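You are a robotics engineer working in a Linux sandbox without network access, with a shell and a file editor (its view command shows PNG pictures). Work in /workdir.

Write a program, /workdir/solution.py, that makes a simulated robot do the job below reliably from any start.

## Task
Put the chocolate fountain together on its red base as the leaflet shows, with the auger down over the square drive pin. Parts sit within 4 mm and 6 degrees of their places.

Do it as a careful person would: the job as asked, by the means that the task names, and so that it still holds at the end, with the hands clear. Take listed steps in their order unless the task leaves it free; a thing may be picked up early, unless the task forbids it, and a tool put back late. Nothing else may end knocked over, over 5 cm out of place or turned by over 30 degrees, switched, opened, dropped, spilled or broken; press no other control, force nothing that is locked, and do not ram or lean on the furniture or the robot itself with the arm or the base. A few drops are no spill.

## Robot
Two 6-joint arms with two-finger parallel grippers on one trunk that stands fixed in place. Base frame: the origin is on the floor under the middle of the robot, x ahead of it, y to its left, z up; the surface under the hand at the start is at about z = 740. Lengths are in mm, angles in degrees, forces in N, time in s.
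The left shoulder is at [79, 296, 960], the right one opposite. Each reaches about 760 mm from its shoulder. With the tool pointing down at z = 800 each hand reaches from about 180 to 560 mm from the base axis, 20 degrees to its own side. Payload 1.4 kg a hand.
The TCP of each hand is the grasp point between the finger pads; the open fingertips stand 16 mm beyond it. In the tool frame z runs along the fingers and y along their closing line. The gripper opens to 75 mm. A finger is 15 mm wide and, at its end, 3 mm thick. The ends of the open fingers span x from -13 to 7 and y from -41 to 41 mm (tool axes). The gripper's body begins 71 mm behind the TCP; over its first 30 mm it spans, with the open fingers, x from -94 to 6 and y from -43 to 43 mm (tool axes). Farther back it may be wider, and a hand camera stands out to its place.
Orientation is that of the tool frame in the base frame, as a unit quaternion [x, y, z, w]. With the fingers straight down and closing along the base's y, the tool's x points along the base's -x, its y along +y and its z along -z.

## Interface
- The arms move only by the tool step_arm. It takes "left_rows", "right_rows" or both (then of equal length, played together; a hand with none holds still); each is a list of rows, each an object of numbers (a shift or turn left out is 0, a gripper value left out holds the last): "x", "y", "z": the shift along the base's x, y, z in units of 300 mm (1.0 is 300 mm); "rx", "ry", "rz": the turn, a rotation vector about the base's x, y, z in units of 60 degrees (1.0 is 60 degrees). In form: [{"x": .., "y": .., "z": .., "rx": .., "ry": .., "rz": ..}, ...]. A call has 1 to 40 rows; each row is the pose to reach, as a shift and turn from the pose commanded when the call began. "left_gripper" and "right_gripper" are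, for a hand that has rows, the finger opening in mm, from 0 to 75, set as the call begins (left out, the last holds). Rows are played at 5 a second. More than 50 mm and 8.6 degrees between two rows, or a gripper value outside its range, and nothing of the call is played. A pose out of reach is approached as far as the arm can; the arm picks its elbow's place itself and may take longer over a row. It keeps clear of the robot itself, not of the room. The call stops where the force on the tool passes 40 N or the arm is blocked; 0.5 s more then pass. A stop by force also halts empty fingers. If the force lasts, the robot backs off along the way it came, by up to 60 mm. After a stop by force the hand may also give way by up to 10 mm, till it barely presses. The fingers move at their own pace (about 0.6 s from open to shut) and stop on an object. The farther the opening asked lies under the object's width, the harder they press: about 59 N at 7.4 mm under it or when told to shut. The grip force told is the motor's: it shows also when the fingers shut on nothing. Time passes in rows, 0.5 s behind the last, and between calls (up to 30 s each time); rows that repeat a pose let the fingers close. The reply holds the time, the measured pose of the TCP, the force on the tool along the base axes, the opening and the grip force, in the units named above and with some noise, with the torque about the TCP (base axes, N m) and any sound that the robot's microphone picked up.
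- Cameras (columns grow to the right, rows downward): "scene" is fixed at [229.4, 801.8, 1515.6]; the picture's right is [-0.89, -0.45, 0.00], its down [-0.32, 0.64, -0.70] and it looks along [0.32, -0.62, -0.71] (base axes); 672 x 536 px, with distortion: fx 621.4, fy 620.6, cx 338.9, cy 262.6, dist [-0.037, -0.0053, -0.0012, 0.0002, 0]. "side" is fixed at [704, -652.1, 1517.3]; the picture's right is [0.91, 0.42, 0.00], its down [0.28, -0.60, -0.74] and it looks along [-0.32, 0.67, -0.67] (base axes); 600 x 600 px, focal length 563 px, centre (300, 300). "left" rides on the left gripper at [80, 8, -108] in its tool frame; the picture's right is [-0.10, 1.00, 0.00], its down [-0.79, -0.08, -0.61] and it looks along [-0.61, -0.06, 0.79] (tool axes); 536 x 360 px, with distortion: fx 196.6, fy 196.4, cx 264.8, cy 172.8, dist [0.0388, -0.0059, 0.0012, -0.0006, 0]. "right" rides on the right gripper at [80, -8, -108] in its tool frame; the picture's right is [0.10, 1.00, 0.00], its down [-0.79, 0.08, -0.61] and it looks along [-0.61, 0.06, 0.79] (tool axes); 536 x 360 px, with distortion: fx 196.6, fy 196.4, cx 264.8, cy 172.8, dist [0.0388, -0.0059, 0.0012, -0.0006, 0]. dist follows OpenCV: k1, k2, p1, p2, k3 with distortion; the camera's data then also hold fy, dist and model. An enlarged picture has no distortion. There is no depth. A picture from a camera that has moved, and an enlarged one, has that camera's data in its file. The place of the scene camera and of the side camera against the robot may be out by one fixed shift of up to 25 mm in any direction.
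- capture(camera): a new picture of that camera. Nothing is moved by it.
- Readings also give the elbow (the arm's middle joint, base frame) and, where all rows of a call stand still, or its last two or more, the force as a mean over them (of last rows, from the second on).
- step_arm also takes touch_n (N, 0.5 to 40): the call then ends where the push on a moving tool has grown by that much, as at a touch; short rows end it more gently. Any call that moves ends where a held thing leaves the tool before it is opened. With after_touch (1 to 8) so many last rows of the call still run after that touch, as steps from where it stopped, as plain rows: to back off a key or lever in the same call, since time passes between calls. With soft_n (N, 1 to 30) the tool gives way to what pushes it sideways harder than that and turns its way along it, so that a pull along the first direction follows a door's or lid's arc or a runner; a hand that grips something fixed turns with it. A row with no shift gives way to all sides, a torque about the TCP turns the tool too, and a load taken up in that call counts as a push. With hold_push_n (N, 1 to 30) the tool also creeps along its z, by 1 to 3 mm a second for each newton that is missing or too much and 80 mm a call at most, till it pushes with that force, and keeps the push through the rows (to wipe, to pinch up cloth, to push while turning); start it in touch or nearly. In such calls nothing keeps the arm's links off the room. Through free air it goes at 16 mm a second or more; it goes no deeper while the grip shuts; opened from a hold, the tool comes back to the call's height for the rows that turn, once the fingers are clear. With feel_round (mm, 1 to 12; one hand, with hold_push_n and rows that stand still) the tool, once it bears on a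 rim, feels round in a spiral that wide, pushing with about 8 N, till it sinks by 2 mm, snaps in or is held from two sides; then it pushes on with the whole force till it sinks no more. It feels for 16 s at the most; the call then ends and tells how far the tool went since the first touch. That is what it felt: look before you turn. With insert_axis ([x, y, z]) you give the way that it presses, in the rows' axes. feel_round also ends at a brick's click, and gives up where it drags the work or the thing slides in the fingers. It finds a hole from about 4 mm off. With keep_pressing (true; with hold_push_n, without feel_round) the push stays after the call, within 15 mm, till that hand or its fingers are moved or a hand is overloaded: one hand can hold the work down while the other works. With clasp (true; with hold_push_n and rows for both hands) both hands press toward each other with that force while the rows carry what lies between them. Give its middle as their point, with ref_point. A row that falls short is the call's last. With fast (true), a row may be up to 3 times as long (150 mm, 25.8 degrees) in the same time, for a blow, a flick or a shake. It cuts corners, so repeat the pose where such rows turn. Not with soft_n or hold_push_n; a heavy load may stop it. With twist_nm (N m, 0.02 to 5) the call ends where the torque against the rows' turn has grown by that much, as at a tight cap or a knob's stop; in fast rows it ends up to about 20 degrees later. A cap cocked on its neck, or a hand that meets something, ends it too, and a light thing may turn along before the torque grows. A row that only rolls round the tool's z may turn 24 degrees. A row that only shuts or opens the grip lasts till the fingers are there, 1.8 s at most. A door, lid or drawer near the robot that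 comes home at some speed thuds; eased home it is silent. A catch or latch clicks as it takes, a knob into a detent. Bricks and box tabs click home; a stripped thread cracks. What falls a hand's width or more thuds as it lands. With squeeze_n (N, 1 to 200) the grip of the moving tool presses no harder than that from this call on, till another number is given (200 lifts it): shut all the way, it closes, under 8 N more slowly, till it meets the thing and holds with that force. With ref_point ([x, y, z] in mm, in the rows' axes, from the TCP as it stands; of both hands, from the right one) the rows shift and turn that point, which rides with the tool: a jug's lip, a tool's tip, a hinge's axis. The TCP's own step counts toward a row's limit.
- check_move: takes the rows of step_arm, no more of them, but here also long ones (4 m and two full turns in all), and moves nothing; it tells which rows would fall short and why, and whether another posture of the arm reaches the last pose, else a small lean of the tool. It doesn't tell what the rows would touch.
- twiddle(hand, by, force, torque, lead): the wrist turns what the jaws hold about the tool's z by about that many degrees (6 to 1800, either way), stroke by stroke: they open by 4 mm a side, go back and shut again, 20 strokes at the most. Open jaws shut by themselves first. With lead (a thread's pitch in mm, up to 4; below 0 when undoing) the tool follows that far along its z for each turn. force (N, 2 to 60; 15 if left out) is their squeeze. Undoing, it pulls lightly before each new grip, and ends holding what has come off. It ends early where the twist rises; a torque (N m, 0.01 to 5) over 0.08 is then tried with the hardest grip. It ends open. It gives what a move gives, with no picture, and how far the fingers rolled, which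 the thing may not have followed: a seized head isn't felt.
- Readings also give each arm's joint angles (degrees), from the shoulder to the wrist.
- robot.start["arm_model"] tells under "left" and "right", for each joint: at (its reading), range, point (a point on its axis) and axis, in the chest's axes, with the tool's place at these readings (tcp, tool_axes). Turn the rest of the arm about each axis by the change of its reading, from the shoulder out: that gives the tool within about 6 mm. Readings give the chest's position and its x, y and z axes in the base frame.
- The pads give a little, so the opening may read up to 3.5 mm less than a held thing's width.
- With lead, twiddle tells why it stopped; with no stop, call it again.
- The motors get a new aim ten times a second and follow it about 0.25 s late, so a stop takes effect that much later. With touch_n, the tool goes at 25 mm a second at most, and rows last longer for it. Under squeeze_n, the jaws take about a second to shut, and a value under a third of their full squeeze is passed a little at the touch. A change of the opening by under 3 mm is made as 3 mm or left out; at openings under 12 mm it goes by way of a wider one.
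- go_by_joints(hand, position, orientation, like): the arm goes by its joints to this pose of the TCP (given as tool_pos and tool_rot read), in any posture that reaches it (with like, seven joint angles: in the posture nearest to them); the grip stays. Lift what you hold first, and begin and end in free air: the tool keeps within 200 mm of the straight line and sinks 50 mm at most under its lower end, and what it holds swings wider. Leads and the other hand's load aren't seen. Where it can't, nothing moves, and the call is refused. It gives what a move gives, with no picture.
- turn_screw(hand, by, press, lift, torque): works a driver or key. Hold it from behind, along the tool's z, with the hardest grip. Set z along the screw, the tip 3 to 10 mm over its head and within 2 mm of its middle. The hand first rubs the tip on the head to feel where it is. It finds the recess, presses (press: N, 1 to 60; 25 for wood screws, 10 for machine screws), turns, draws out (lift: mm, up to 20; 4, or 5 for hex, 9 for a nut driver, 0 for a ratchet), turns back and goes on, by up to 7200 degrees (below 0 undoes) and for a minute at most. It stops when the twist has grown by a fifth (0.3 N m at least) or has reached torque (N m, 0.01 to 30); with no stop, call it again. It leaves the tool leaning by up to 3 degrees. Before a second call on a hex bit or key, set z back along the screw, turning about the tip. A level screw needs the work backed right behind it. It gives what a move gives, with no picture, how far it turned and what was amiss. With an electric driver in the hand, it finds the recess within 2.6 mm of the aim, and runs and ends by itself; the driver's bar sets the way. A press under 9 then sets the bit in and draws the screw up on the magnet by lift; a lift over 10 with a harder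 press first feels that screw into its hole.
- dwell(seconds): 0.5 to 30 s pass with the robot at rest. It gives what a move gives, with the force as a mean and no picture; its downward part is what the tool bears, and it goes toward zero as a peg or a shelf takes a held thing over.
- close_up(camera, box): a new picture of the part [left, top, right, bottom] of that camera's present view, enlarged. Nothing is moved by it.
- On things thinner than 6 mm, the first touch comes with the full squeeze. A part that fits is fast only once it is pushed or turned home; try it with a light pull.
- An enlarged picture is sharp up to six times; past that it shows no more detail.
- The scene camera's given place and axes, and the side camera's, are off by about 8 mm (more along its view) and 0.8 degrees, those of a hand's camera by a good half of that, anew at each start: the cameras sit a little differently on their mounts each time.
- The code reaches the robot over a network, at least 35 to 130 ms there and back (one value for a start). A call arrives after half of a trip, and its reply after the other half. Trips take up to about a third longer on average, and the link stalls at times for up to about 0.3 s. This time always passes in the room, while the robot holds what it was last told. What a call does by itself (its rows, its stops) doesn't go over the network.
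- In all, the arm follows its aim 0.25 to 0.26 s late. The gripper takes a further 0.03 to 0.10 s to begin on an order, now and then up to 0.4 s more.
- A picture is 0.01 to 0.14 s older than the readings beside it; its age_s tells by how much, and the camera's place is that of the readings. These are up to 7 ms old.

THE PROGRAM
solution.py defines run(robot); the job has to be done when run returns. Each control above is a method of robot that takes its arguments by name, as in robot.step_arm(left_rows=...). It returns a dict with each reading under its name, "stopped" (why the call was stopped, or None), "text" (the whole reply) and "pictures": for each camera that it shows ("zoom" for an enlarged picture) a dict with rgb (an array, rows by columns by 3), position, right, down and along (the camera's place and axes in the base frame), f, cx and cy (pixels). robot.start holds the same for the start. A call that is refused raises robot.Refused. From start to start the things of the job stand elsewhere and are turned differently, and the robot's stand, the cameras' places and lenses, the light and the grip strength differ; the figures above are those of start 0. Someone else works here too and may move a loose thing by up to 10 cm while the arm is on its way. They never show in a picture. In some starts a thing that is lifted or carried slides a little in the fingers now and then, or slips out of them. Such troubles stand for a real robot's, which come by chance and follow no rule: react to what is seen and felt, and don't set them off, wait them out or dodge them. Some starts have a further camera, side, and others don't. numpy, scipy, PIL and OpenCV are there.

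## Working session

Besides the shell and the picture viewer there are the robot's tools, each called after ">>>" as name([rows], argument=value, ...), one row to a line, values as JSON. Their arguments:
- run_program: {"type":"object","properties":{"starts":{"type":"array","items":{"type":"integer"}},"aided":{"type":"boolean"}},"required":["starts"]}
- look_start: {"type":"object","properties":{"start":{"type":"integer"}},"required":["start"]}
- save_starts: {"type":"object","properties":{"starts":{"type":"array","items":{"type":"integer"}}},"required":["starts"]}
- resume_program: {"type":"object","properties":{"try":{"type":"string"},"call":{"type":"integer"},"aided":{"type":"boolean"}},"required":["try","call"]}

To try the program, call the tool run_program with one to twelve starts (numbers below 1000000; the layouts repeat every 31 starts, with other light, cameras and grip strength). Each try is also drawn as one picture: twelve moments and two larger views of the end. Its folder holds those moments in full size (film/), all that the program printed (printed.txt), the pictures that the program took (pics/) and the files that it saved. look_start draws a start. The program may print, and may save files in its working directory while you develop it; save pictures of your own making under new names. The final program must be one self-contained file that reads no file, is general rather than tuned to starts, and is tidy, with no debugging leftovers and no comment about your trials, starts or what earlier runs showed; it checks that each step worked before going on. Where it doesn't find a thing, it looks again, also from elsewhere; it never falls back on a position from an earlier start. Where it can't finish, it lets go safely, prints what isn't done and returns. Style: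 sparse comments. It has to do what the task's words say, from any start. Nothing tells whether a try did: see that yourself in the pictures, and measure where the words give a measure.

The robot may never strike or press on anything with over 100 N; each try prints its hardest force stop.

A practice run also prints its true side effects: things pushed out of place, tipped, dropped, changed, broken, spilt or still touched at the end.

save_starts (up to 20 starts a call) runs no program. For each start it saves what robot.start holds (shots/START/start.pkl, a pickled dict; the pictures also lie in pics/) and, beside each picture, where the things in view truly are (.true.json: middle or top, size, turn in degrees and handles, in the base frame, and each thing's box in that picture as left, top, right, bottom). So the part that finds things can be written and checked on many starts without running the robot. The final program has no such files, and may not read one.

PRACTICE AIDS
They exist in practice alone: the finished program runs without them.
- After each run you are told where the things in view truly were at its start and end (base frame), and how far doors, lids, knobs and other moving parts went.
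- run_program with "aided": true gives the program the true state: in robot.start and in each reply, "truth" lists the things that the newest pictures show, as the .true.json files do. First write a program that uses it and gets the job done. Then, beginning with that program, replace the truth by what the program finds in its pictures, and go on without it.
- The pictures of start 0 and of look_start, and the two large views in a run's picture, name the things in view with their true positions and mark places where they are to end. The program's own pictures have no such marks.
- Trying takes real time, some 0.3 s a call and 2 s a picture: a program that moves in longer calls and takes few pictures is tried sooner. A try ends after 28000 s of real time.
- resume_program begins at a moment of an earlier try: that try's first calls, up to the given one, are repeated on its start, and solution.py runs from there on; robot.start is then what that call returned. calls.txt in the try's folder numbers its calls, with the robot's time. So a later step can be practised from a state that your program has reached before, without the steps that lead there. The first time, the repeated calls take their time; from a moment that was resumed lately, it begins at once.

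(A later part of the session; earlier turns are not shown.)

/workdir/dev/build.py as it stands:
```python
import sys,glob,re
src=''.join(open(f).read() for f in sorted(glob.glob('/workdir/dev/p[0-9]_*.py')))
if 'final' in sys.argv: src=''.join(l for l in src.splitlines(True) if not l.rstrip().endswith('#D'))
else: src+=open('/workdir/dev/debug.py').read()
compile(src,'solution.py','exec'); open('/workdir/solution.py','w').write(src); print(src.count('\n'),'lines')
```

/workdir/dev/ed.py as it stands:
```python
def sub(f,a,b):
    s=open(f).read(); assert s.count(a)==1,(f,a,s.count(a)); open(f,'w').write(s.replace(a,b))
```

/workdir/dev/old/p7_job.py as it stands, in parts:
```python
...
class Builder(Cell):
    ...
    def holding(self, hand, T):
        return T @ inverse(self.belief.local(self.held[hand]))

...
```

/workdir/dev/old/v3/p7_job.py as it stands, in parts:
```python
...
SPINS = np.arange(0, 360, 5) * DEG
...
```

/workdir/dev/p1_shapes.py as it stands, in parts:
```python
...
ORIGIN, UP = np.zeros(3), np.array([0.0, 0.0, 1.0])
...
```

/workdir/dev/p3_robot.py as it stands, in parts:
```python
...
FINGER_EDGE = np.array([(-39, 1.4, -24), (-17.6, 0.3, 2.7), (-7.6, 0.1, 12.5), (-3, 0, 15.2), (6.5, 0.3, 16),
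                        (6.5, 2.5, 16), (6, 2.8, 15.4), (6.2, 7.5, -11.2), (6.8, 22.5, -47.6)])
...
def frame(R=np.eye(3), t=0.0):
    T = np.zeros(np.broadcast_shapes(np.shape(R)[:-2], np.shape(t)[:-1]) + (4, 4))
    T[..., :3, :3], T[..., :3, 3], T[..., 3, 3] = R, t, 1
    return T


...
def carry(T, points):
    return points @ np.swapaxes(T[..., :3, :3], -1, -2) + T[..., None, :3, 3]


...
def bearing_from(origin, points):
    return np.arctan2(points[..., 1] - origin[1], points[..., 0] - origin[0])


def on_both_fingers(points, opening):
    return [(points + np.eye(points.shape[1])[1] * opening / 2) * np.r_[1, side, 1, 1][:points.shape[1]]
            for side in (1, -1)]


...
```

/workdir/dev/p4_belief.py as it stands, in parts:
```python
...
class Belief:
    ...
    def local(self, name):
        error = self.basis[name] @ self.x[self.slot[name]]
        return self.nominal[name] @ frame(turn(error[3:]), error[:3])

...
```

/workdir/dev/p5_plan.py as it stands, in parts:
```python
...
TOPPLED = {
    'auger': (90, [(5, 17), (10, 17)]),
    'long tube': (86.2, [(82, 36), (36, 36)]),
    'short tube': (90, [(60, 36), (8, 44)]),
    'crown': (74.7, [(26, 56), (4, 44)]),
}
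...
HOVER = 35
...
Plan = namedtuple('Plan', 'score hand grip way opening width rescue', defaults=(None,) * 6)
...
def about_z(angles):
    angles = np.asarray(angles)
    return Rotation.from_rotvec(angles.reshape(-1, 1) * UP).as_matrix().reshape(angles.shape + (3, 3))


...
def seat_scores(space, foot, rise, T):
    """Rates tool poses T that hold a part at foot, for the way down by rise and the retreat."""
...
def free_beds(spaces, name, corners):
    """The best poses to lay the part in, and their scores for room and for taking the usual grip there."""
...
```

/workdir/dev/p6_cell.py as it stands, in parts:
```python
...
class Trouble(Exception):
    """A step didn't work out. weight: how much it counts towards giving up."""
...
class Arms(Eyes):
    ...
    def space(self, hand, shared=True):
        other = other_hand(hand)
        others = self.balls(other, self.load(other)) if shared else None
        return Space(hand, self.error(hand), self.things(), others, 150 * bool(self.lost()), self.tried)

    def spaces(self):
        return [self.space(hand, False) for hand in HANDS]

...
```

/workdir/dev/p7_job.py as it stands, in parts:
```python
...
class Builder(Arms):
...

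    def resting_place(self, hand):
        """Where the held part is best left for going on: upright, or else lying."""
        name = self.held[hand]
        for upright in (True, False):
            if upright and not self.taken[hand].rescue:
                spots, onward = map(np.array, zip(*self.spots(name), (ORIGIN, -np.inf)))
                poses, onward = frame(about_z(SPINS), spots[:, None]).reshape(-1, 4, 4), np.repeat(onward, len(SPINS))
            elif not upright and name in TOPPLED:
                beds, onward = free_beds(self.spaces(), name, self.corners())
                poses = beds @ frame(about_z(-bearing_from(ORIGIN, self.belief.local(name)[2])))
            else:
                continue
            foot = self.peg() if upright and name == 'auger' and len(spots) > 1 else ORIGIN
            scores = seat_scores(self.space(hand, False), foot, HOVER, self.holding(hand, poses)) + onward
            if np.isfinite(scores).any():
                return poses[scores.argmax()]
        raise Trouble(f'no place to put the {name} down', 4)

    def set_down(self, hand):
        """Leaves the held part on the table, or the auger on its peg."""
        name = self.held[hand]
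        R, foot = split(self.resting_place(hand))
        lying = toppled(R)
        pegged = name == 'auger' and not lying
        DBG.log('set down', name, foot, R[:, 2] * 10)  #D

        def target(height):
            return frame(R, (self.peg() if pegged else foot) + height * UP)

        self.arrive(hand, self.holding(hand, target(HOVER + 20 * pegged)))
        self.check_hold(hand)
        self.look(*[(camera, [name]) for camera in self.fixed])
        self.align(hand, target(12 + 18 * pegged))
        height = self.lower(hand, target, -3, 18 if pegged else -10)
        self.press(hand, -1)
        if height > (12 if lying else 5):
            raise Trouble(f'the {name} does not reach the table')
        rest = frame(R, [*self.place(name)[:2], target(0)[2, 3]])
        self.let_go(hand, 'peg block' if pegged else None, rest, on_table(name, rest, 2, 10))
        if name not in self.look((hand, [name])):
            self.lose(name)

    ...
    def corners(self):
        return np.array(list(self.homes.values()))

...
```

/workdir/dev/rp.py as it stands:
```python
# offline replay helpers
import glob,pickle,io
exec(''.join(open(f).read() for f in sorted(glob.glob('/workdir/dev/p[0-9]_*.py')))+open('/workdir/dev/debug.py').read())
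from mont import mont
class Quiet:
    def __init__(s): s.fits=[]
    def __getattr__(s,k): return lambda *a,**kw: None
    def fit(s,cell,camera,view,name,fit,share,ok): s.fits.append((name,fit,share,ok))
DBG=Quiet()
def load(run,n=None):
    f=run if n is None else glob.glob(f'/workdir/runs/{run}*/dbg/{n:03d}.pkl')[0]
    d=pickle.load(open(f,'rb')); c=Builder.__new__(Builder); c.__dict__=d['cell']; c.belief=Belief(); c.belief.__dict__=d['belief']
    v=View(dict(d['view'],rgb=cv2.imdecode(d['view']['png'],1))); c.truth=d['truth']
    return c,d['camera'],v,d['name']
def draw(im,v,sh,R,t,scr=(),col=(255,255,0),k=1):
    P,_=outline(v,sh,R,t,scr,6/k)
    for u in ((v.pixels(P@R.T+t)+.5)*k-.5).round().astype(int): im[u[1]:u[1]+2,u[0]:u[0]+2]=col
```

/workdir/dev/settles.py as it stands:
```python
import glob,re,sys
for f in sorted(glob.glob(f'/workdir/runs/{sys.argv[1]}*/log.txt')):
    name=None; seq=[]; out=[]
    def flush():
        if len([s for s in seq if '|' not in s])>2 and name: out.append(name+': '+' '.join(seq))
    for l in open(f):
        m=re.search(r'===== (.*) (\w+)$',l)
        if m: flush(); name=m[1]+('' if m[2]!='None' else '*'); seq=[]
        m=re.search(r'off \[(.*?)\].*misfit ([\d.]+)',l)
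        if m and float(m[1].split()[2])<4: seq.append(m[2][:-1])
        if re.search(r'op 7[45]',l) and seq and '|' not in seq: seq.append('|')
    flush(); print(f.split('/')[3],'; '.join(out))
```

```bash
cd /workdir/dev; cat > e1.py <<'EOF'
from ed import sub
f='p7_job.py'
a=open(f).read()
i=a.index('    def resting_place(self, hand):'); j=a.index('    def set_down(self, hand):')
a=a[:i]+'''    def resting_places(self, hand):
        """Yields upright and then lying poses to leave the held part in, with scores for going on from there."""
        name = self.held[hand]
        spots = [] if self.taken[hand].rescue else self.spots(name)
        if spots:
            feet, onward = map(np.array, zip(*spots))
            yield frame(about_z(SPINS), feet[:, None]).reshape(-1, 4, 4), np.repeat(onward, len(SPINS))
        if name in TOPPLED:
            beds, onward = free_beds(self.spaces(), name, self.corners())
            yield beds @ frame(about_z(-bearing_from(ORIGIN, self.belief.local(name)[2]))), onward

    def resting_place(self, hand):
        for poses, onward in self.resting_places(hand):
            scores = seat_scores(self.space(hand, False), poses[0, :3, 3], HOVER, self.holding(hand, poses)) + onward
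            if np.isfinite(scores).any():
                return poses[scores.argmax()]
        raise Trouble(f'no place to put the {self.held[hand]} down', 4)

'''+a[j:]
open(f,'w').write(a)
EOF
PYTHONPATH=. python3 e1.py && python3 build.py && python3 lint.py
cat > t1.py <<'EOF'
from rp import *
c,cam,v,_=load('017_start28',80)
c.taken={'left':Plan(0,'left',None,None,75,26,False)}
print(c.held)
T=c.resting_place('left'); print(T.round(2)); print(c.holding('left',T).round(2))
for poses, onward in c.resting_places('left'):
    scores = seat_scores(c.space('left', False), poses[0, :3, 3], HOVER, c.holding('left', poses)) + onward
    print(scores.max())
H=c.holding('left',T); print(carry(H, np.vstack(on_both_fingers(FINGER_EDGE, 17)))[:,2].min())
EOF
python3 t1.py
```

```text
2248 lines
unused __getattr__
{'left': 'auger', 'right': None}
[[  0.8  -0.2  -0.5 556.5]
 [  0.5  -0.1   0.9 386.8]
 [ -0.2  -1.    0.  753.2]
 [  0.    0.    0.    1. ]]
[[  0.1  -1.    0.  519.9]
 [ -1.   -0.1  -0.  448.1]
 [  0.   -0.   -1.  762.4]
 [  0.    0.    0.    1. ]]
-inf
-2.6938167338814103
746.3630634031102
```

```bash
cd /workdir/dev; python3 build.py; cat >> ../solution.py <<'EOF'
_run2 = run
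def run(robot):
    class NoSide:
        start = dict(robot.start, pictures={k: v for k, v in robot.start['pictures'].items() if k != 'side'})
        Refused = robot.Refused
        def __getattr__(_, k): return getattr(robot, k)
    _run2(NoSide())
EOF
tail -8 ../solution.py > x_noside.py; rm -rf /workdir/runs/*/pics
```

```text
2248 lines
```

>>> run_program(starts=[90,62,63,64,66,67,68,69,72,74,77,79], aided=true)

```text
start 90: the program ran to its end; ended at 717 s after 689 calls; force stops 0; side effects: none; picture: runs/018_start90/film.png
truly, at the start (base frame, mm): fountain base middle [422.0, 191.0, 795.0], turned -4.0 degrees; fountain bowl middle [488.0, 514.0, 760.0], turned -34.0 degrees; fountain auger middle [801.0, 244.0, 825.0], turned -72.0 degrees; long tower tube middle [679.0, 148.0, 792.0], turned -172.0 degrees; large fountain tier middle [435.0, 6.0, 760.0], turned -91.0 degrees; short tower tube middle [605.0, 227.0, 778.0], turned -95.0 degrees; small fountain tier middle [429.0, -190.0, 758.0], turned 175.0 degrees; fountain crown middle [634.0, 12.0, 755.0], turned -20.0 degrees
truly, at the end (base frame, mm): fountain base middle [422.0, 191.0, 795.0], turned -4.0 degrees; fountain bowl middle [423.0, 190.0, 830.0], turned -82.0 degrees; fountain auger middle [422.0, 190.0, 905.0], turned -95.0 degrees; long tower tube middle [423.0, 190.0, 866.0], turned 137.0 degrees; large fountain tier middle [423.0, 190.0, 874.0], turned -77.0 degrees; short tower tube middle [423.0, 190.0, 943.0], turned -60.0 degrees; small fountain tier middle [423.0, 190.0, 947.0], turned -154.0 degrees; fountain crown middle [423.0, 190.0, 984.0], turned -30.0 degrees
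Setback: the auger does not go home
The small tier is no longer where it was.
Setback: something has been moved
The fountain is put together.

start 62: the program ran to its end; ended at 931 s after 872 calls; force stops 0; side effects: none; picture: runs/018_start62/film.png
truly, at the start (base frame, mm): fountain base middle [478.0, 195.0, 795.0], turned -37.0 degrees; fountain bowl middle [479.0, 472.0, 760.0], turned -85.0 degrees; fountain auger middle [699.0, 378.0, 825.0], turned -59.0 degrees; long tower tube middle [715.0, 494.0, 792.0], turned 14.0 degrees; large fountain tier middle [493.0, -29.0, 760.0], turned -96.0 degrees; short tower tube middle [658.0, 180.0, 778.0], turned 20.0 degrees; small fountain tier middle [441.0, -266.0, 758.0], turned 158.0 degrees; fountain crown middle [556.0, -201.0, 755.0], turned 166.0 degrees
truly, at the end (base frame, mm): fountain base middle [479.0, 195.0, 795.0], turned -37.0 degrees; fountain bowl middle [478.0, 194.0, 830.0], turned -120.0 degrees; fountain auger middle [478.0, 194.0, 905.0], turned -37.0 degrees; long tower tube middle [479.0, 194.0, 866.0], turned -23.0 degrees; large fountain tier middle [480.0, 195.0, 874.0], turned -76.0 degrees; short tower tube middle [479.0, 195.0, 943.0], turned 75.0 degrees; small fountain tier middle [479.0, 196.0, 947.0], turned -161.0 degrees; fountain crown middle [479.0, 196.0, 984.0], turned -144.0 degrees
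The fountain is put together.

start 63: the program ran to its end; ended at 1084 s after 937 calls; force stops 0; side effects: none; picture: runs/018_start63/film.png
truly, at the start (base frame, mm): fountain base middle [431.0, 205.0, 795.0], turned -91.0 degrees; fountain bowl middle [481.0, 457.0, 760.0], turned -28.0 degrees; fountain auger middle [715.0, 342.0, 825.0], turned -75.0 degrees; long tower tube middle [751.0, 219.0, 792.0], turned 174.0 degrees; large fountain tier middle [479.0, -52.0, 760.0], turned 68.0 degrees; short tower tube middle [577.0, 274.0, 778.0], turned -24.0 degrees; small fountain tier middle [408.0, -273.0, 758.0], turned -94.0 degrees; fountain crown middle [636.0, -141.0, 755.0], turned -140.0 degrees
truly, at the end (base frame, mm): fountain base middle [431.0, 205.0, 795.0], turned -91.0 degrees; fountain bowl middle [430.0, 206.0, 830.0], turned -62.0 degrees; fountain auger middle [430.0, 206.0, 905.0], turned -91.0 degrees; long tower tube middle [430.0, 206.0, 866.0], turned -177.0 degrees; large fountain tier middle [431.0, 206.0, 874.0], turned 97.0 degrees; short tower tube middle [429.0, 207.0, 943.0], turned -50.0 degrees; small fountain tier middle [429.0, 207.0, 947.0], turned -54.0 degrees; fountain crown middle [428.0, 207.0, 984.0], turned -120.0 degrees
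The fountain is put together.

start 64: the program ran to its end; ended at 695 s after 644 calls; force stops 0; side effects: none; picture: runs/018_start64/film.png
truly, at the start (base frame, mm): fountain base middle [471.0, 259.0, 795.0], turned -87.0 degrees; fountain bowl middle [406.0, 588.0, 760.0], turned 178.0 degrees; fountain auger middle [509.0, 418.0, 825.0], turned -55.0 degrees; long tower tube middle [669.0, 291.0, 792.0], turned 139.0 degrees; large fountain tier middle [368.0, 36.0, 760.0], turned -81.0 degrees; short tower tube middle [373.0, 383.0, 778.0], turned 86.0 degrees; small fountain tier middle [341.0, -147.0, 758.0], turned 80.0 degrees; fountain crown middle [459.0, -127.0, 755.0], turned 48.0 degrees; peg block middle [509.0, 418.0, 755.0], turned -55.0 degrees
truly, at the end (base frame, mm): fountain base middle [471.0, 259.0, 795.0], turned -87.0 degrees; fountain bowl middle [470.0, 259.0, 830.0], turned 130.0 degrees; fountain auger middle [470.0, 259.0, 905.0], turned -87.0 degrees; long tower tube middle [470.0, 259.0, 866.0], turned 179.0 degrees; large fountain tier middle [471.0, 259.0, 874.0], turned -31.0 degrees; short tower tube middle [470.0, 259.0, 943.0], turned 103.0 degrees; small fountain tier middle [469.0, 259.0, 947.0], turned 131.0 degrees; fountain crown middle [470.0, 260.0, 984.0], turned 82.0 degrees; red plug middle [404.0, -735.0, 747.0], turned -90.0 degrees; red lead middle [297.0, -800.0, 743.0]
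The fountain is put together.

start 66: the program ran to its end; ended at 731 s after 648 calls; force stops 0; side effects: none; picture: runs/018_start66/film.png
truly, at the start (base frame, mm): fountain base middle [336.0, 207.0, 795.0], turned -13.0 degrees; fountain bowl middle [351.0, 458.0, 760.0], turned -83.0 degrees; fountain auger middle [491.0, 270.0, 825.0], turned -80.0 degrees; long tower tube middle [519.0, 390.0, 792.0], turned -85.0 degrees; large fountain tier middle [473.0, -166.0, 760.0], turned 91.0 degrees; short tower tube middle [608.0, 343.0, 778.0], turned 52.0 degrees; small fountain tier middle [323.0, -28.0, 758.0], turned 95.0 degrees; fountain crown middle [523.0, 65.0, 755.0], turned -113.0 degrees; peg block middle [491.0, 270.0, 755.0], turned -80.0 degrees
truly, at the end (base frame, mm): fountain base middle [336.0, 207.0, 795.0], turned -13.0 degrees; fountain bowl middle [336.0, 207.0, 830.0], turned -123.0 degrees; fountain auger middle [335.0, 207.0, 905.0], turned -103.0 degrees; long tower tube middle [336.0, 207.0, 866.0], turned -84.0 degrees; large fountain tier middle [336.0, 207.0, 874.0], turned 131.0 degrees; short tower tube middle [335.0, 207.0, 943.0], turned 26.0 degrees; small fountain tier middle [336.0, 208.0, 947.0], turned 100.0 degrees; fountain crown middle [336.0, 207.0, 984.0], turned -133.0 degrees; peg block middle [489.0, 274.0, 755.0], turned -82.0 degrees; red plug middle [404.0, -785.0, 747.0], turned -90.0 degrees
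The fountain is put together.

start 67: the program ran to its end; ended at 731 s after 707 calls; force stops 0; side effects: none; picture: runs/018_start67/film.png
truly, at the start (base frame, mm): fountain base middle [438.0, 184.0, 795.0], turned -13.0 degrees; fountain bowl middle [463.0, 489.0, 760.0], turned 175.0 degrees; fountain auger middle [634.0, 303.0, 825.0], turned -94.0 degrees; long tower tube middle [636.0, 63.0, 792.0], turned -16.0 degrees; large fountain tier middle [403.0, -49.0, 760.0], turned -71.0 degrees; short tower tube middle [545.0, -60.0, 778.0], turned -163.0 degrees; small fountain tier middle [475.0, -305.0, 758.0], turned 45.0 degrees; fountain crown middle [648.0, -124.0, 755.0], turned 118.0 degrees
truly, at the end (base frame, mm): fountain base middle [438.0, 184.0, 795.0], turned -13.0 degrees; fountain bowl middle [438.0, 183.0, 830.0], turned 138.0 degrees; fountain auger middle [438.0, 183.0, 905.0], turned -102.0 degrees; long tower tube middle [439.0, 184.0, 866.0], turned 14.0 degrees; large fountain tier middle [439.0, 183.0, 874.0], turned -38.0 degrees; short tower tube middle [439.0, 184.0, 943.0], turned -147.0 degrees; small fountain tier middle [439.0, 184.0, 947.0], turned 97.0 degrees; fountain crown middle [438.0, 184.0, 984.0], turned 133.0 degrees
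Setback: the small tier slipped out of the right hand
The fountain is put together.

start 68: the program ran to its end; ended at 966 s after 943 calls; force stops 0; side effects: none; picture: runs/018_start68/film.png
truly, at the start (base frame, mm): fountain base middle [528.0, 156.0, 795.0], turned 71.0 degrees; fountain bowl middle [481.0, 463.0, 760.0], turned -8.0 degrees; fountain auger middle [711.0, 259.0, 825.0], turned -99.0 degrees; long tower tube middle [722.0, 421.0, 792.0], turned -80.0 degrees; large fountain tier middle [471.0, -39.0, 760.0], turned -88.0 degrees; short tower tube middle [501.0, -172.0, 778.0], turned -165.0 degrees; small fountain tier middle [473.0, -306.0, 758.0], turned -152.0 degrees; fountain crown middle [427.0, -170.0, 755.0], turned 176.0 degrees; fountain leaflet middle [719.0, -182.0, 873.0], turned -84.0 degrees
truly, at the end (base frame, mm): fountain base middle [528.0, 156.0, 795.0], turned 71.0 degrees; fountain bowl middle [529.0, 156.0, 830.0], turned -43.0 degrees; fountain auger middle [529.0, 156.0, 905.0], turned -109.0 degrees; long tower tube middle [530.0, 156.0, 866.0], turned -105.0 degrees; large fountain tier middle [530.0, 156.0, 874.0], turned -75.0 degrees; short tower tube middle [530.0, 157.0, 943.0], turned -154.0 degrees; small fountain tier middle [529.0, 156.0, 947.0], turned -126.0 degrees; fountain crown middle [529.0, 157.0, 984.0], turned -135.0 degrees
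Setback: the fountain is not seen
Setback: the fountain is not seen
The fountain is put together.

start 69: the program ran to its end; ended at 747 s after 693 calls; force stops 0; side effects: none; picture: runs/018_start69/film.png
truly, at the start (base frame, mm): fountain base middle [396.0, 301.0, 795.0], turned -91.0 degrees; fountain bowl middle [383.0, 514.0, 760.0], turned 173.0 degrees; fountain auger middle [570.0, 444.0, 825.0], turned -102.0 degrees; long tower tube middle [596.0, 357.0, 792.0], turned 68.0 degrees; large fountain tier middle [246.0, 119.0, 760.0], turned 177.0 degrees; short tower tube middle [490.0, -8.0, 778.0], turned 175.0 degrees; small fountain tier middle [316.0, -58.0, 758.0], turned -41.0 degrees; fountain crown middle [399.0, 94.0, 755.0], turned -121.0 degrees; fountain leaflet middle [679.0, 4.0, 873.0], turned -86.0 degrees; peg block middle [570.0, 444.0, 755.0], turned -102.0 degrees
truly, at the end (base frame, mm): fountain base middle [396.0, 301.0, 795.0], turned -91.0 degrees; fountain bowl middle [395.0, 301.0, 830.0], turned 138.0 degrees; fountain auger middle [395.0, 301.0, 905.0], turned -88.0 degrees; long tower tube middle [395.0, 301.0, 866.0], turned 98.0 degrees; large fountain tier middle [395.0, 300.0, 874.0], turned -98.0 degrees; short tower tube middle [395.0, 302.0, 943.0], turned -159.0 degrees; small fountain tier middle [396.0, 302.0, 947.0], turned 19.0 degrees; fountain crown middle [395.0, 302.0, 984.0], turned -91.0 degrees; red plug middle [354.0, -685.0, 747.0], turned -90.0 degrees; red lead middle [247.0, -750.0, 743.0]; peg block middle [568.0, 446.0, 755.0], turned -102.0 degrees
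The fountain is put together.

start 72: the program ran to its end; ended at 714 s after 619 calls; force stops 0; side effects: none; picture: runs/018_start72/film.png
truly, at the start (base frame, mm): fountain base middle [385.0, 191.0, 795.0], turned 12.0 degrees; fountain bowl middle [332.0, 466.0, 760.0], turned 4.0 degrees; fountain auger middle [498.0, 423.0, 825.0], turned -97.0 degrees; long tower tube middle [240.0, 144.0, 792.0], turned -95.0 degrees; large fountain tier middle [254.0, -69.0, 760.0], turned -82.0 degrees; short tower tube middle [509.0, 47.0, 778.0], turned 174.0 degrees; small fountain tier middle [397.0, -259.0, 758.0], turned 25.0 degrees; fountain crown middle [391.0, -34.0, 755.0], turned -47.0 degrees; peg block middle [498.0, 423.0, 755.0], turned -97.0 degrees
truly, at the end (base frame, mm): fountain base middle [385.0, 191.0, 795.0], turned 12.0 degrees; fountain bowl middle [385.0, 191.0, 830.0], turned -69.0 degrees; fountain auger middle [385.0, 190.0, 905.0], turned -168.0 degrees; long tower tube middle [386.0, 191.0, 866.0], turned -125.0 degrees; large fountain tier middle [385.0, 191.0, 874.0], turned -17.0 degrees; short tower tube middle [386.0, 191.0, 943.0], turned 164.0 degrees; small fountain tier middle [385.0, 191.0, 947.0], turned 65.0 degrees; fountain crown middle [385.0, 192.0, 984.0], turned -27.0 degrees; peg block middle [495.0, 423.0, 755.0], turned -96.0 degrees
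The crown is no longer where it was.
Setback: something has been moved
The fountain is put together.

start 74: the program ran to its end; ended at 789 s after 721 calls; force stops 0; side effects: none; picture: runs/018_start74/film.png
truly, at the start (base frame, mm): fountain base middle [448.0, 197.0, 795.0], turned 100.0 degrees; fountain bowl middle [450.0, 416.0, 760.0], turned 86.0 degrees; fountain auger middle [728.0, 241.0, 825.0], turned -103.0 degrees; long tower tube middle [656.0, 479.0, 792.0], turned 101.0 degrees; large fountain tier middle [466.0, 2.0, 760.0], turned -168.0 degrees; short tower tube middle [608.0, 162.0, 778.0], turned 147.0 degrees; small fountain tier middle [416.0, -262.0, 758.0], turned 122.0 degrees; fountain crown middle [609.0, -25.0, 755.0], turned -123.0 degrees
truly, at the end (base frame, mm): fountain base middle [448.0, 197.0, 795.0], turned 100.0 degrees; fountain bowl middle [450.0, 198.0, 830.0], turned 51.0 degrees; fountain auger middle [449.0, 197.0, 905.0], turned -80.0 degrees; long tower tube middle [450.0, 197.0, 866.0], turned 72.0 degrees; large fountain tier middle [451.0, 198.0, 874.0], turned -168.0 degrees; short tower tube middle [449.0, 197.0, 943.0], turned -177.0 degrees; small fountain tier middle [448.0, 197.0, 947.0], turned 159.0 degrees; fountain crown middle [448.0, 197.0, 984.0], turned -131.0 degrees
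The fountain is put together.

start 77: the program ran to its end; ended at 684 s after 648 calls; force stops 0; side effects: none; picture: runs/018_start77/film.png
truly, at the start (base frame, mm): fountain base middle [465.0, 172.0, 795.0], turned 94.0 degrees; fountain bowl middle [438.0, 418.0, 760.0], turned 83.0 degrees; fountain auger middle [732.0, 265.0, 825.0], turned -89.0 degrees; long tower tube middle [616.0, 511.0, 792.0], turned -153.0 degrees; large fountain tier middle [478.0, -38.0, 760.0], turned -75.0 degrees; short tower tube middle [611.0, -51.0, 778.0], turned 32.0 degrees; small fountain tier middle [397.0, -273.0, 758.0], turned -59.0 degrees; fountain crown middle [606.0, 229.0, 755.0], turned 159.0 degrees
truly, at the end (base frame, mm): fountain base middle [465.0, 172.0, 795.0], turned 94.0 degrees; fountain bowl middle [466.0, 172.0, 830.0], turned 48.0 degrees; fountain auger middle [466.0, 172.0, 905.0], turned -87.0 degrees; long tower tube middle [467.0, 173.0, 866.0], turned 168.0 degrees; large fountain tier middle [467.0, 173.0, 874.0], turned -56.0 degrees; short tower tube middle [466.0, 172.0, 943.0], turned 37.0 degrees; small fountain tier middle [467.0, 172.0, 947.0], turned -19.0 degrees; fountain crown middle [466.0, 173.0, 984.0], turned 168.0 degrees
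The fountain is put together.

start 79: the program ran to its end; ended at 740 s after 640 calls; force stops 0; side effects: none; picture: runs/018_start79/film.png
truly, at the start (base frame, mm): fountain base middle [449.0, 273.0, 795.0], turned 0.0 degrees; fountain bowl middle [437.0, 518.0, 760.0], turned 34.0 degrees; fountain auger middle [677.0, 294.0, 825.0], turned -118.0 degrees; long tower tube middle [616.0, 178.0, 792.0], turned 0.0 degrees; large fountain tier middle [372.0, 22.0, 760.0], turned -82.0 degrees; short tower tube middle [514.0, 9.0, 778.0], turned 165.0 degrees; small fountain tier middle [421.0, -177.0, 758.0], turned -42.0 degrees; fountain crown middle [561.0, -182.0, 755.0], turned -54.0 degrees
truly, at the end (base frame, mm): fountain base middle [449.0, 273.0, 795.0], turned 0.0 degrees; fountain bowl middle [449.0, 272.0, 830.0], turned 0.0 degrees; fountain auger middle [449.0, 272.0, 905.0], turned -88.0 degrees; long tower tube middle [450.0, 271.0, 866.0], turned -41.0 degrees; large fountain tier middle [449.0, 271.0, 874.0], turned -43.0 degrees; short tower tube middle [449.0, 271.0, 943.0], turned -170.0 degrees; small fountain tier middle [448.0, 271.0, 947.0], turned 10.0 degrees; fountain crown middle [449.0, 271.0, 984.0], turned -2.0 degrees
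Setback: the crown slipped out of the right hand
The fountain is put together.
```

```bash
cd /workdir/dev; python3 settles.py 018; cd ../runs; grep -h 'misfit\|TRUE short\|TRUE crown\|=====' 018_start63/log.txt | awk '/===== short tube/{f=1} f' | grep -v 'misfit [1-9][0-9]\.\|misfit [5-9]\.' | grep -v 'TRUE.*\(9[5-9][0-9]\|10[0-9][0-9]\|[78][0-9][0-9]\)\.0\] \[' | cut -c1-150 | tail -50
```

```text
018_start62 long tube: 0.8 0.3 | 0.3; large tier: 0.7 0.5 | 0.5; short tube*: 1.0 | 0.9 0.3 0.7; short tube*: 0.8 | 0.8 0.4 0.6; small tier: 0.7 0.3 | 0.4
018_start63 short tube*: 0.9 | 0.9 0.4 0.7; short tube*: 0.7 | 0.7 0.1 0.9; short tube*: 0.9 | 0.7 0.2 0.1; crown*: 1.0 | 1.0 0.6 0.8
018_start64 large tier: 0.7 1.0 | 0.4; small tier: 0.9 0.3 | 0.4; crown*: 1.0 | 0.9 0.5 0.5
018_start66 large tier: 1.2 0.9 1.3 | 0.2; short tube*: 1.6 | 1.5 0.7 0.1 0.2; small tier: 1.3 0.2 | 0.2
018_start67 large tier: 0.7 0.5 | 0.4; short tube: 0.7 0.3 | 0.4; small tier: 0.8 0.3 | 0.5
018_start68 large tier: 1.0 0.7 1.2 | 0.5; short tube*: 1.2 | 1.5 0.5 0.6; small tier: 0.8 0.3 | 0.4; crown*: 1.1 | 1.3 0.7 0.3 0.4
018_start69 large tier: 0.8 0.7 0.7 0.6 | 0.5; short tube*: 1.8 | 1.7 0.2 0.3
018_start72 bowl: 1.4 0.2 | 0.2; large tier: 0.8 0.2 | 0.3
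018_start74 large tier: 0.9 0.5 | 0.5; small tier: 0.8 0.3 | 0.9; crown*: 1.6 | 1.7 0.4 0.6
018_start77 large tier: 0.8 0.4 | 0.5
018_start79 large tier: 0.9 0.5 | 0.3; small tier: 0.7 0.1 | 0.2
018_start90 auger: 1.1 5.1 5.3; large tier: 0.8 0.8 0.6 | 0.3
457 ===== short tube None
483 ===== short tube right
521    TRUE short tube [430.0, 205.0, 949.0] [911.0, 987.0] tilt 0 yaw -4.0
522    TRUE short tube [431.0, 205.0, 947.0] [909.0, 985.0] tilt 0 yaw -4.0
523    TRUE short tube [431.0, 206.0, 943.0] [905.0, 981.0] tilt 0 yaw -4.0
530   off [1.2 0.4 0.2] rot [ 0.6 -0.3 -0.2] sd [0.24, 0.32, 0.25] misfit 0.48
537   off [ 0.1 -0.3 -0.2] rot [ 0.1  1.8 -0.1] sd [0.23, 0.3, 0.24] misfit 0.90
539 ===== short tube None
543   off [ 0.1 -0.3 -0.2] rot [ 0.1  1.8 -0.1] sd [0.19, 0.26, 0.2] misfit 0.91
569   off [-0.2 -0.7  0.3] rot [0. 2. 0.] sd [0.22, 0.3, 0.23] misfit 0.91
586    TRUE short tube [430.0, 207.0, 949.0] [911.0, 987.0] tilt 0 yaw -19.0
587    TRUE short tube [430.0, 207.0, 947.0] [909.0, 986.0] tilt 0 yaw -18.0
589    TRUE short tube [429.0, 207.0, 944.0] [906.0, 982.0] tilt 0 yaw -18.0
595   off [-1.   0.4  0.2] rot [0.1 0.  0.1] sd [0.22, 0.31, 0.23] misfit 0.42
596    TRUE short tube [429.0, 207.0, 943.0] [904.0, 982.0] tilt 2 yaw -19.0
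602   off [-0.2 -0.2 -0.1] rot [-1.2 -0.8  0.1] sd [0.21, 0.29, 0.23] misfit 0.70
604 ===== short tube None
608   off [-0.2 -0.2 -0.1] rot [-1.2 -0.8  0.1] sd [0.18, 0.25, 0.19] misfit 0.70
633   off [-0.4 -0.2 -0. ] rot [-1.2 -0.9 -0. ] sd [0.22, 0.3, 0.23] misfit 0.77
652    TRUE short tube [430.0, 206.0, 948.0] [910.0, 986.0] tilt 0 yaw -34.0
653    TRUE short tube [430.0, 207.0, 944.0] [906.0, 982.0] tilt 0 yaw -34.0
659   off [-0.3  0.2  0.1] rot [ 0.  0. -0.] sd [0.22, 0.3, 0.22] misfit 0.15
660    TRUE short tube [430.0, 208.0, 943.0] [904.0, 982.0] tilt 2 yaw -34.0
666   off [-0.1 -0.3 -0.1] rot [-2.  1. -0.] sd [0.21, 0.29, 0.22] misfit 0.98
668 ===== short tube None
672   off [-0.1 -0.3 -0.1] rot [-2.  1. -0.] sd [0.18, 0.25, 0.19] misfit 0.98
697   off [-0.  -0.5  0. ] rot [-1.6  1.  -0.1] sd [0.22, 0.3, 0.23] misfit 0.73
698    TRUE short tube [429.0, 208.0, 949.0] [910.0, 988.0] tilt 2 yaw -34.0
714    TRUE short tube [430.0, 207.0, 948.0] [910.0, 986.0] tilt 0 yaw -48.0
715    TRUE short tube [429.0, 206.0, 944.0] [906.0, 982.0] tilt 0 yaw -49.0
721   off [ 0.3 -0.3  0.1] rot [ 0.1 -0.4 -0.3] sd [0.22, 0.3, 0.22] misfit 0.22
728   off [ 0.2 -0.4  0. ] rot [-0.2  0.1 -0.3] sd [0.21, 0.29, 0.22] misfit 0.15
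730 ===== small tier None
756 ===== small tier left
799   off [0.8 0.2 0.3] rot [ 0.1 -0.7  0. ] sd [0.21, 0.46, 0.35] misfit 0.32
806   off [0.3 0.  0.1] rot [ 0.1 -0.3  0. ] sd [0.2, 0.32, 0.25] misfit 0.13
808 ===== crown None
834 ===== crown left
866   off [-0.5 -1.4  0.1] rot [-0.2 -0.2 -0.4] sd [0.23, 0.35, 0.25] misfit 0.54
873   off [-1.1 -0.9 -0. ] rot [ 2.6  0.4 -0.4] sd [0.22, 0.35, 0.25] misfit 1.07
875 ===== crown None
879   off [-1.  -0.9 -0. ] rot [ 2.6  0.5 -0.4] sd [0.21, 0.33, 0.22] misfit 1.07
901   off [-1.  -0.9 -0.1] rot [ 2.6  0.6 -0.1] sd [0.23, 0.35, 0.25] misfit 1.08
922    TRUE short tube [431.0, 206.0, 943.0] [905.0, 981.0] tilt 1 yaw -50.0
924    TRUE short tube [429.0, 207.0, 943.0] [904.0, 982.0] tilt 1 yaw -50.0
928   off [-1.8 -0.   0.3] rot [-0.   0.1 -0.1] sd [0.22, 0.34, 0.23] misfit 0.66
935   off [-1.4 -0.2  0. ] rot [-0.6 -1.3 -0.1] sd [0.22, 0.34, 0.23] misfit 0.81
```

```bash
cd /workdir/runs; for n in $(grep -n 'TROUBLE' 018_start68/log.txt | cut -d: -f1); do sed -n "$((n-14)),$((n+8))p" 018_start68/log.txt | cut -c1-170; echo; done; n=$(grep -n 'TROUBLE the auger' 018_start90/log.txt | head -1 | cut -d: -f1); sed -n "$((n-60)),$((n+3))p" 018_start90/log.txt | cut -c1-170
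```

```text
371  mv l 1r [ 0.2  0.9 -3.4] err [ 0.1  0.6 -0.1] [-0.1 -0.1 -0.1] F [ 1  0 -1] st [ 3.3 -1.   5.7] op 43.0
371   off [ 1.4  0.9 58.4] rot [-0.1 -0.1 -0.1] sd [0.96, 1.13, 0.92] lag 0.0
372    TRUE large tier [531.0, 157.0, 930.0] [909.0, 951.0] tilt 0 yaw -67.0
372  mv l 1r [-0.1 -0.7 -2.5] err [ 0.6 -0.   0.8] [-0.1 -0.1 -0.1] F [-1 -1 -1] st [ 2.7 -1.   4.9] op 43.0
372   off [ 1.9  0.2 56.7] rot [-0.1 -0.1 -0.1] sd [0.97, 1.14, 0.93] lag 0.8
373    TRUE large tier [532.0, 159.0, 928.0] [907.0, 948.0] tilt 0 yaw -67.0
373  mv l 1r [-0.6  0.  -2.5] err [ 0.7  0.6 -0. ] [0.3 0.  0.5] F [1 0 1] st [ 2.1 -1.6  4.9] op 43.0
373   off [ 2.1  1.1 54.1] rot [0.3 0.  0.5] sd [1.0, 1.17, 0.96] lag 0.6
374    TRUE large tier [530.0, 157.0, 924.0] [904.0, 944.0] tilt 0 yaw -67.0
374  mv l 1r [-0.7 -0.6 -2.6] err [-0.5 -0.3 -0.7] [ 0.  -0.1 -0. ] F [ 0  0 -1] st [ 2.6 -1.3  5.7] op 43.0
374   off [ 0.9  0.  50.9] rot [ 0.  -0.1 -0. ] sd [1.03, 1.19, 0.99] lag -0.3
377 pic 133 left x2.1 lati68/95/s0n16
377 pic 134 scene x6.0 lati81/54/s1n14
377   off [ 1.4  0.5 49.7] rot [-0.2 -0.1 -0.1] sd [0.47, 0.98, 0.56] misfit 24.83
377 TROUBLE the fountain is not seen 
378    TRUE large tier [528.0, 157.0, 928.0] [907.0, 949.0] tilt 1 yaw -67.0
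378  mv l 2r [ 0.1  0.1 12. ] err [-2.1  0.4 -6.4] [ 0.4  0.8 -0. ] F [ 0  0 -2] st [ 4.2 -2.  13.6] op 43.0
379    TRUE large tier [531.0, 156.0, 942.0] [922.0, 963.0] tilt 0 yaw -67.0
379  mv l 2r [ 2.1 -0.4 12. ] err [ 0.8 -0.   2.1] [0.2 0.  0.1] F [ 0  0 -2] st [ 3.5 -2.  11.5] op 43.0
380    TRUE large tier [531.0, 156.0, 954.0] [933.0, 975.0] tilt 1 yaw -67.0
380  mv l 2r [-0.7  0.1 12. ] err [ 0.3 -0.7  0.1] [-0.2  0.1 -0.1] F [ 1  0 -2] st [ 3.1 -1.3 11.4] op 43.0
381    TRUE large tier [531.0, 156.0, 966.0] [945.0, 987.0] tilt 1 yaw -67.0
381  mv l 2r [ 0.1  0.1 12. ] err [-0.4 -0.2 -0.4] [0.1 0.1 0.1] F [ 3  1 -2] st [ 3.5 -1.1 11.7] op 43.0

407  mv l 1r [-0.5  0.2 -3.6] err [ 0.1 -0.8 -0.1] [-0.1  0.  -0.1] F [-2  1  0] st [ 3.5 -0.8  4.6] op 43.0
407   off [ 1.4 -0.5 58.6] rot [-0.1  0.  -0.1] sd [0.97, 1.19, 0.93] lag 0.2
408    TRUE large tier [531.0, 157.0, 929.0] [909.0, 950.0] tilt 0 yaw -67.0
408  mv l 1r [-0.1  0.8 -2.5] err [0.3 0.8 0.1] [-0.  -0.1  0.1] F [-1  0 -1] st [ 3.2 -1.6  4.5] op 43.0
408   off [ 1.7  1.1 56.2] rot [-0.  -0.1  0.1] sd [0.99, 1.21, 0.95] lag 0.3
409    TRUE large tier [531.0, 157.0, 927.0] [907.0, 948.0] tilt 0 yaw -67.0
409  mv l 1r [-0.3 -0.8 -2.5] err [ 0.3  0.3 -0.1] [-0.  -0.2  0.1] F [1 0 0] st [ 2.9 -1.9  4.6] op 43.0
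409   off [ 1.8  0.6 53.6] rot [-0.  -0.2  0.1] sd [1.02, 1.23, 0.98] lag 0.1
410    TRUE large tier [531.0, 157.0, 925.0] [904.0, 946.0] tilt 1 yaw -67.0
410  mv l 1r [-0.3 -0.3 -2.5] err [-0.2 -0.2  0.5] [-0.2 -0.3  0. ] F [0 0 0] st [ 3.1 -1.8  4.1] op 43.0
410   off [ 1.4  0.  51.6] rot [-0.1 -0.3  0. ] sd [1.04, 1.24, 1.0] lag 0.6
413 pic 140 left x2.1 lati69/95/s0n16
413 pic 141 scene x6.0 lati82/54/s1n14
413   off [ 1.7  0.5 50.2] rot [-0.2 -0.3 -1.1] sd [0.49, 1.02, 0.58] misfit 25.11
413 TROUBLE the fountain is not seen 
414    TRUE large tier [530.0, 157.0, 929.0] [908.0, 949.0] tilt 1 yaw -67.0
414  mv l 2r [ 0.1  0.1 12. ] err [-0.7 -0.3 -6.2] [ 0.4  0.7 -0. ] F [ 0  0 -2] st [ 3.5 -1.6 12.2] op 43.0
415    TRUE large tier [531.0, 157.0, 941.0] [921.0, 962.0] tilt 0 yaw -67.0
415  mv l 2r [ 0.8  0.4 12. ] err [0.5 1.2 0.5] [0.2 0.2 0.2] F [-3  0 -3] st [ 3.  -2.8 11.7] op 43.0
416    TRUE large tier [532.0, 156.0, 953.0] [932.0, 973.0] tilt 0 yaw -67.0
416  mv l 2r [-0.5 -1.2 12. ] err [ 1.4 -0.3 -0.2] [0.2 0.2 0.2] F [ 1 -1 -2] st [ 1.6 -2.5 11.9] op 43.0
417    TRUE large tier [533.0, 156.0, 966.0] [945.0, 987.0] tilt 0 yaw -67.0
417  mv l 2r [ 0.1  0.1 12. ] err [ 0.3 -0.9  1. ] [-0.1 -0.1 -0.1] F [-1  1 -2] st [ 1.3 -1.6 10.9] op 43.0

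149   off [-0.5 -0.8 33.7] rot [0.7 0.4 0.2] sd [0.61, 1.11, 0.38] misfit 16.84
150    TRUE auger [423.0, 191.0, 932.0] [858.0, 1007.0] tilt 7 yaw -88.0
150  mv l 1r [-0.   1.7 -4.8] err [-0.  0. -1.] [-0.2  0.   0.1] F [ 0  0 -1] st [1.2 0.  1.7] op 20.9
151    TRUE auger [423.0, 192.0, 929.0] [854.0, 1003.0] tilt 7 yaw -88.0
151  mv l 1r [ 0. -0. -4.] err [0.8 0.3 0.3] [-0.2  0.   0.1] F [-2 -1  0] st [ 0.5 -0.3  1.4] op 20.9
151   off [ 0.7  0.1 24.3] rot [-0.2  0.   0.1] sd [0.71, 1.16, 0.52] lag -2.9
152    TRUE auger [423.0, 192.0, 926.0] [851.0, 1000.0] tilt 7 yaw -88.0
152  mv l 1r [-0.8 -0.3 -2.5] err [-0.   0.2 -0.4] [-0.2  0.1 -0.1] F [0 0 0] st [ 0.5 -0.5  1.8] op 20.9
152   off [-0.2 -0.  21.4] rot [-0.2  0.1 -0.1] sd [0.75, 1.19, 0.56] lag -2.7
153    TRUE auger [423.0, 193.0, 924.0] [849.0, 998.0] tilt 8 yaw -87.0
153  mv l 1r [ 0.  -0.2 -2.5] err [-0.2 -0.2  0.6] [ 0.1 -0.   0.1] F [0 1 2] st [ 0.7 -0.3  1.1] op 20.9
153   off [-0.2 -0.  19.5] rot [ 0.1 -0.   0.1] sd [0.78, 1.21, 0.61] lag -1.5
154    TRUE auger [423.0, 193.0, 921.0] [846.0, 995.0] tilt 8 yaw -87.0
154  mv l 1r [ 0.2  0.2 -2.5] err [-0.2 -0.1 -0.1] [0.2 0.1 0.1] F [0 0 1] st [ 1.  -0.2  1.3] op 20.9
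154   off [-0.4  0.1 16.9] rot [0.2 0.1 0.1] sd [0.81, 1.23, 0.65] lag -1.4
155    TRUE auger [423.0, 192.0, 918.0] [844.0, 993.0] tilt 8 yaw -88.0
155  mv l 1r [ 0.2  0.1 -2.5] err [-0.   0.4 -0.2] [ 0.1 -0.3 -0.1] F [-2  0  0] st [ 1.  -0.6  1.4] op 20.9
155   off [ 0.3  0.5 14.2] rot [ 0.1 -0.3 -0.1] sd [0.85, 1.25, 0.69] lag -1.3
156  mv l 1r [ 0.  -0.4 -2.5] err [ 0.7 -0.1  1. ] [ 0.  -0.3 -0.1] F [-1  0  0] st [ 0.3 -0.5  0.5] op 20.9
156   off [ 1.1 -0.1 12.8] rot [ 0.  -0.3 -0.1] sd [0.87, 1.26, 0.72] lag 0.0
157    TRUE auger [423.0, 193.0, 912.0] [837.0, 987.0] tilt 8 yaw -88.0
157  mv l 1r [-0.7  0.1 -5. ] err [-0.   1.2 -0.2] [ 0.2 -0.1 -0. ] F [0 0 1] st [ 0.3 -1.7  0.6] op 20.9
157   off [0.2 1.4 7.5] rot [ 0.2 -0.1 -0. ] sd [0.91, 1.29, 0.76] lag -0.2
158    TRUE auger [423.0, 193.0, 910.0] [835.0, 985.0] tilt 8 yaw -87.0
158  mv l 1r [ 0.  -1.2 -3. ] err [0.2 0.1 1.2] [-0.  -0.1  0.3] F [0 1 0] st [ 0.1 -1.7 -0.6] op 20.9
158   off [0.3 0.  5.7] rot [-0.1 -0.1  0.3] sd [0.94, 1.31, 0.8] lag 1.1
159    TRUE auger [424.0, 193.0, 907.0] [833.0, 982.0] tilt 8 yaw -87.0
159  mv l 1r [-0.2 -0.1 -2.5] err [ 0.2 -0.  -0.3] [ 0.1 -0.1  0.3] F [1 0 3] st [-0.1 -1.7 -0.2] op 20.9
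159   off [0.3 0.  2.9] rot [ 0.  -0.1  0.3] sd [0.97, 1.33, 0.84] lag 0.6
160  mv l 1r [-0.2  0.  -2.5] err [1.1 0.9 0.9] [-0.1 -0.3  0.1] F [0 0 1] st [-1.2 -2.6 -1.1] op 20.9
160   off [1.5 0.7 1.3] rot [-0.1 -0.3  0.1] sd [1.0, 1.35, 0.87] lag 1.4
161  mv l 1r [-1.1 -0.9 -2.4] err [ 1.4 -0.   2.1] [-0.1 -0.4  0.1] F [-1  0  1] st [-2.6 -2.5 -3.2] op 20.9
161   off [ 1.9 -0.2  1.1] rot [-0.1 -0.4  0.1] sd [1.01, 1.36, 0.89] lag 3.3
162    TRUE auger [423.0, 193.0, 906.0] [832.0, 981.0] tilt 8 yaw -87.0
162  mv l 1r [ 0.  -0.   4.2] err [-1.3  0.7 -3.3] [ 0.2  0.4 -0.1] F [ 1 -1 -1] st [-1.3 -3.2  0.1] op 20.9
166 pic 54 left x1.5 bo66/46/s2n11 !au32/85/s5n10 le76/55/s2n5
166 pic 55 scene x4.2 bo76/63/s1n5 ba68/20/s1n1 !au40/34/s5n9
166 pic 56 right x2.0 bo62/95/s2n8 ba53/19/s1n1 !au37/86/s2n8 shtu63/85/s1n2 !pebl81/29/s1n1
166   off [-0.7  1.2  2.3] rot [ 0.2 -0.   0.4] sd [1.64, 1.54, 0.85] misfit 1.16
168 pic 57 left x1.5 bo65/47/s3n9 !au31/85/s4n12 le75/55/s1n3
169  mv l 1r [-0. -0.  2.] err [-0.9  0.6 -1.7] [ 0.1  0.4 -0.1] F [ 0  0 -1] st [ 0.1 -3.3  1.9] op 20.9
171 pic 58 left x1.3 bo63/58/s1n8 au79/85/s3n21 le77/53/s1n2 !pi65/38/s3n1
171 inhand [75.6 11.7 21.7] tilt [79.1 -7.5] spin -64.1
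172    TRUE auger [426.0, 193.0, 906.0] [831.0, 980.0] tilt 7 yaw -88.0
172  mv l 1r [ 3.1 -3.1 -1.2] err [1.2 2.8 1. ] [ 0.5 -0.2  0.7] F [1 1 2] st [-1.1 -5.5  1.1] op 20.9
173  mv l 1r [-1.3 -1.6 -0.4] err [1.7 1.1 0.4] [ 0.6 -0.3  0.3] F [1 0 0] st [-2.8 -6.6  0.7] op 20.9
174  mv l 1r [-1.7 -0.5 -0.5] err [1.3 0.8 0.7] [-0.1 -0.2  0.3] F [ 0  1 -3] st [-4.1 -7.3  0. ] op 20.9
175  mv l 1r [-0. -0.  1.] err [-0.5 -0.2 -0.8] [ 0.1  0.1 -0.1] F [ 1  1 -2] st [-3.6 -7.1  0.8] op 20.9
179 pic 59 left x1.4 bo68/46/s1n9 au78/86/s0n13 le78/51/s3n3 pi68/50/s4n2
179 pic 60 scene x4.3 bo76/63/s1n5 ba67/20/s1n1 !au40/47/s7n6
179 pic 61 right x2.0 bo62/95/s2n8 ba56/22/s1n1 !au55/82/s5n5 shtu64/85/s0n2 !pebl82/29/s1n1 !pi45/100/s1n0
179   off [ 3.2 13.7  1.4] rot [ 6.8 -1.6  4.7] sd [0.67, 0.5, 0.31] misfit 5.16
180  mv l 1r [-1.2 -0.1 -1.5] err [0.9 0.2 1.9] [-0.1 -0.2  0. ] F [-1  1  1] st [-4.4 -7.2 -0.8] op 20.9
181  mv l 1r [-0.8  0.2 -0.6] err [0.4 0.3 0.8] [ 0.1 -0.1  0.1] F [0 1 1] st [-4.9 -7.5 -1.6] op 20.9
182  mv l 1r [-0.4  0.5 -0.5] err [ 0.2 -0.4  0.5] [-0.   0.  -0.3] F [2 1 2] st [-5.  -7.1 -2.1] op 20.9
183  mv l 1r [-0.  -0.   3.2] err [-0.7 -0.1 -2.2] [0.1 0.2 0.1] F [ 1  1 -1] st [-4.3 -7.   0. ] op 20.9
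187 pic 62 left x1.4 bo68/46/s1n9 au79/87/s0n13 le76/55/s2n3 pi75/53/s2n2
187 pic 63 scene x4.2 bo76/63/s1n5 ba67/20/s0n1 !au45/37/s7n5
187 pic 64 right x2.0 bo62/95/s2n7 ba61/22/s1n1 !au59/82/s6n5 shtu64/85/s1n2 !pebl76/29/s1n1 !pi44/87/s0n0
187   off [ 1.6 14.5  2.8] rot [ 6.7 -1.9  4.2] sd [0.65, 0.49, 0.3] misfit 5.34
187 TROUBLE the auger does not go home 
188    TRUE auger [420.0, 193.0, 915.0] [841.0, 989.0] tilt 7 yaw -90.0
188  mv l 2r [-0. -0. 12.] err [-3.8 -0.2 -3.9] [-0.2  1.  -0.2] F [ 0  0 -2] st [-0.3 -6.6  4.3] op 20.9
189    TRUE auger [423.0, 189.0, 927.0] [853.0, 1002.0] tilt 7 yaw -91.0
```

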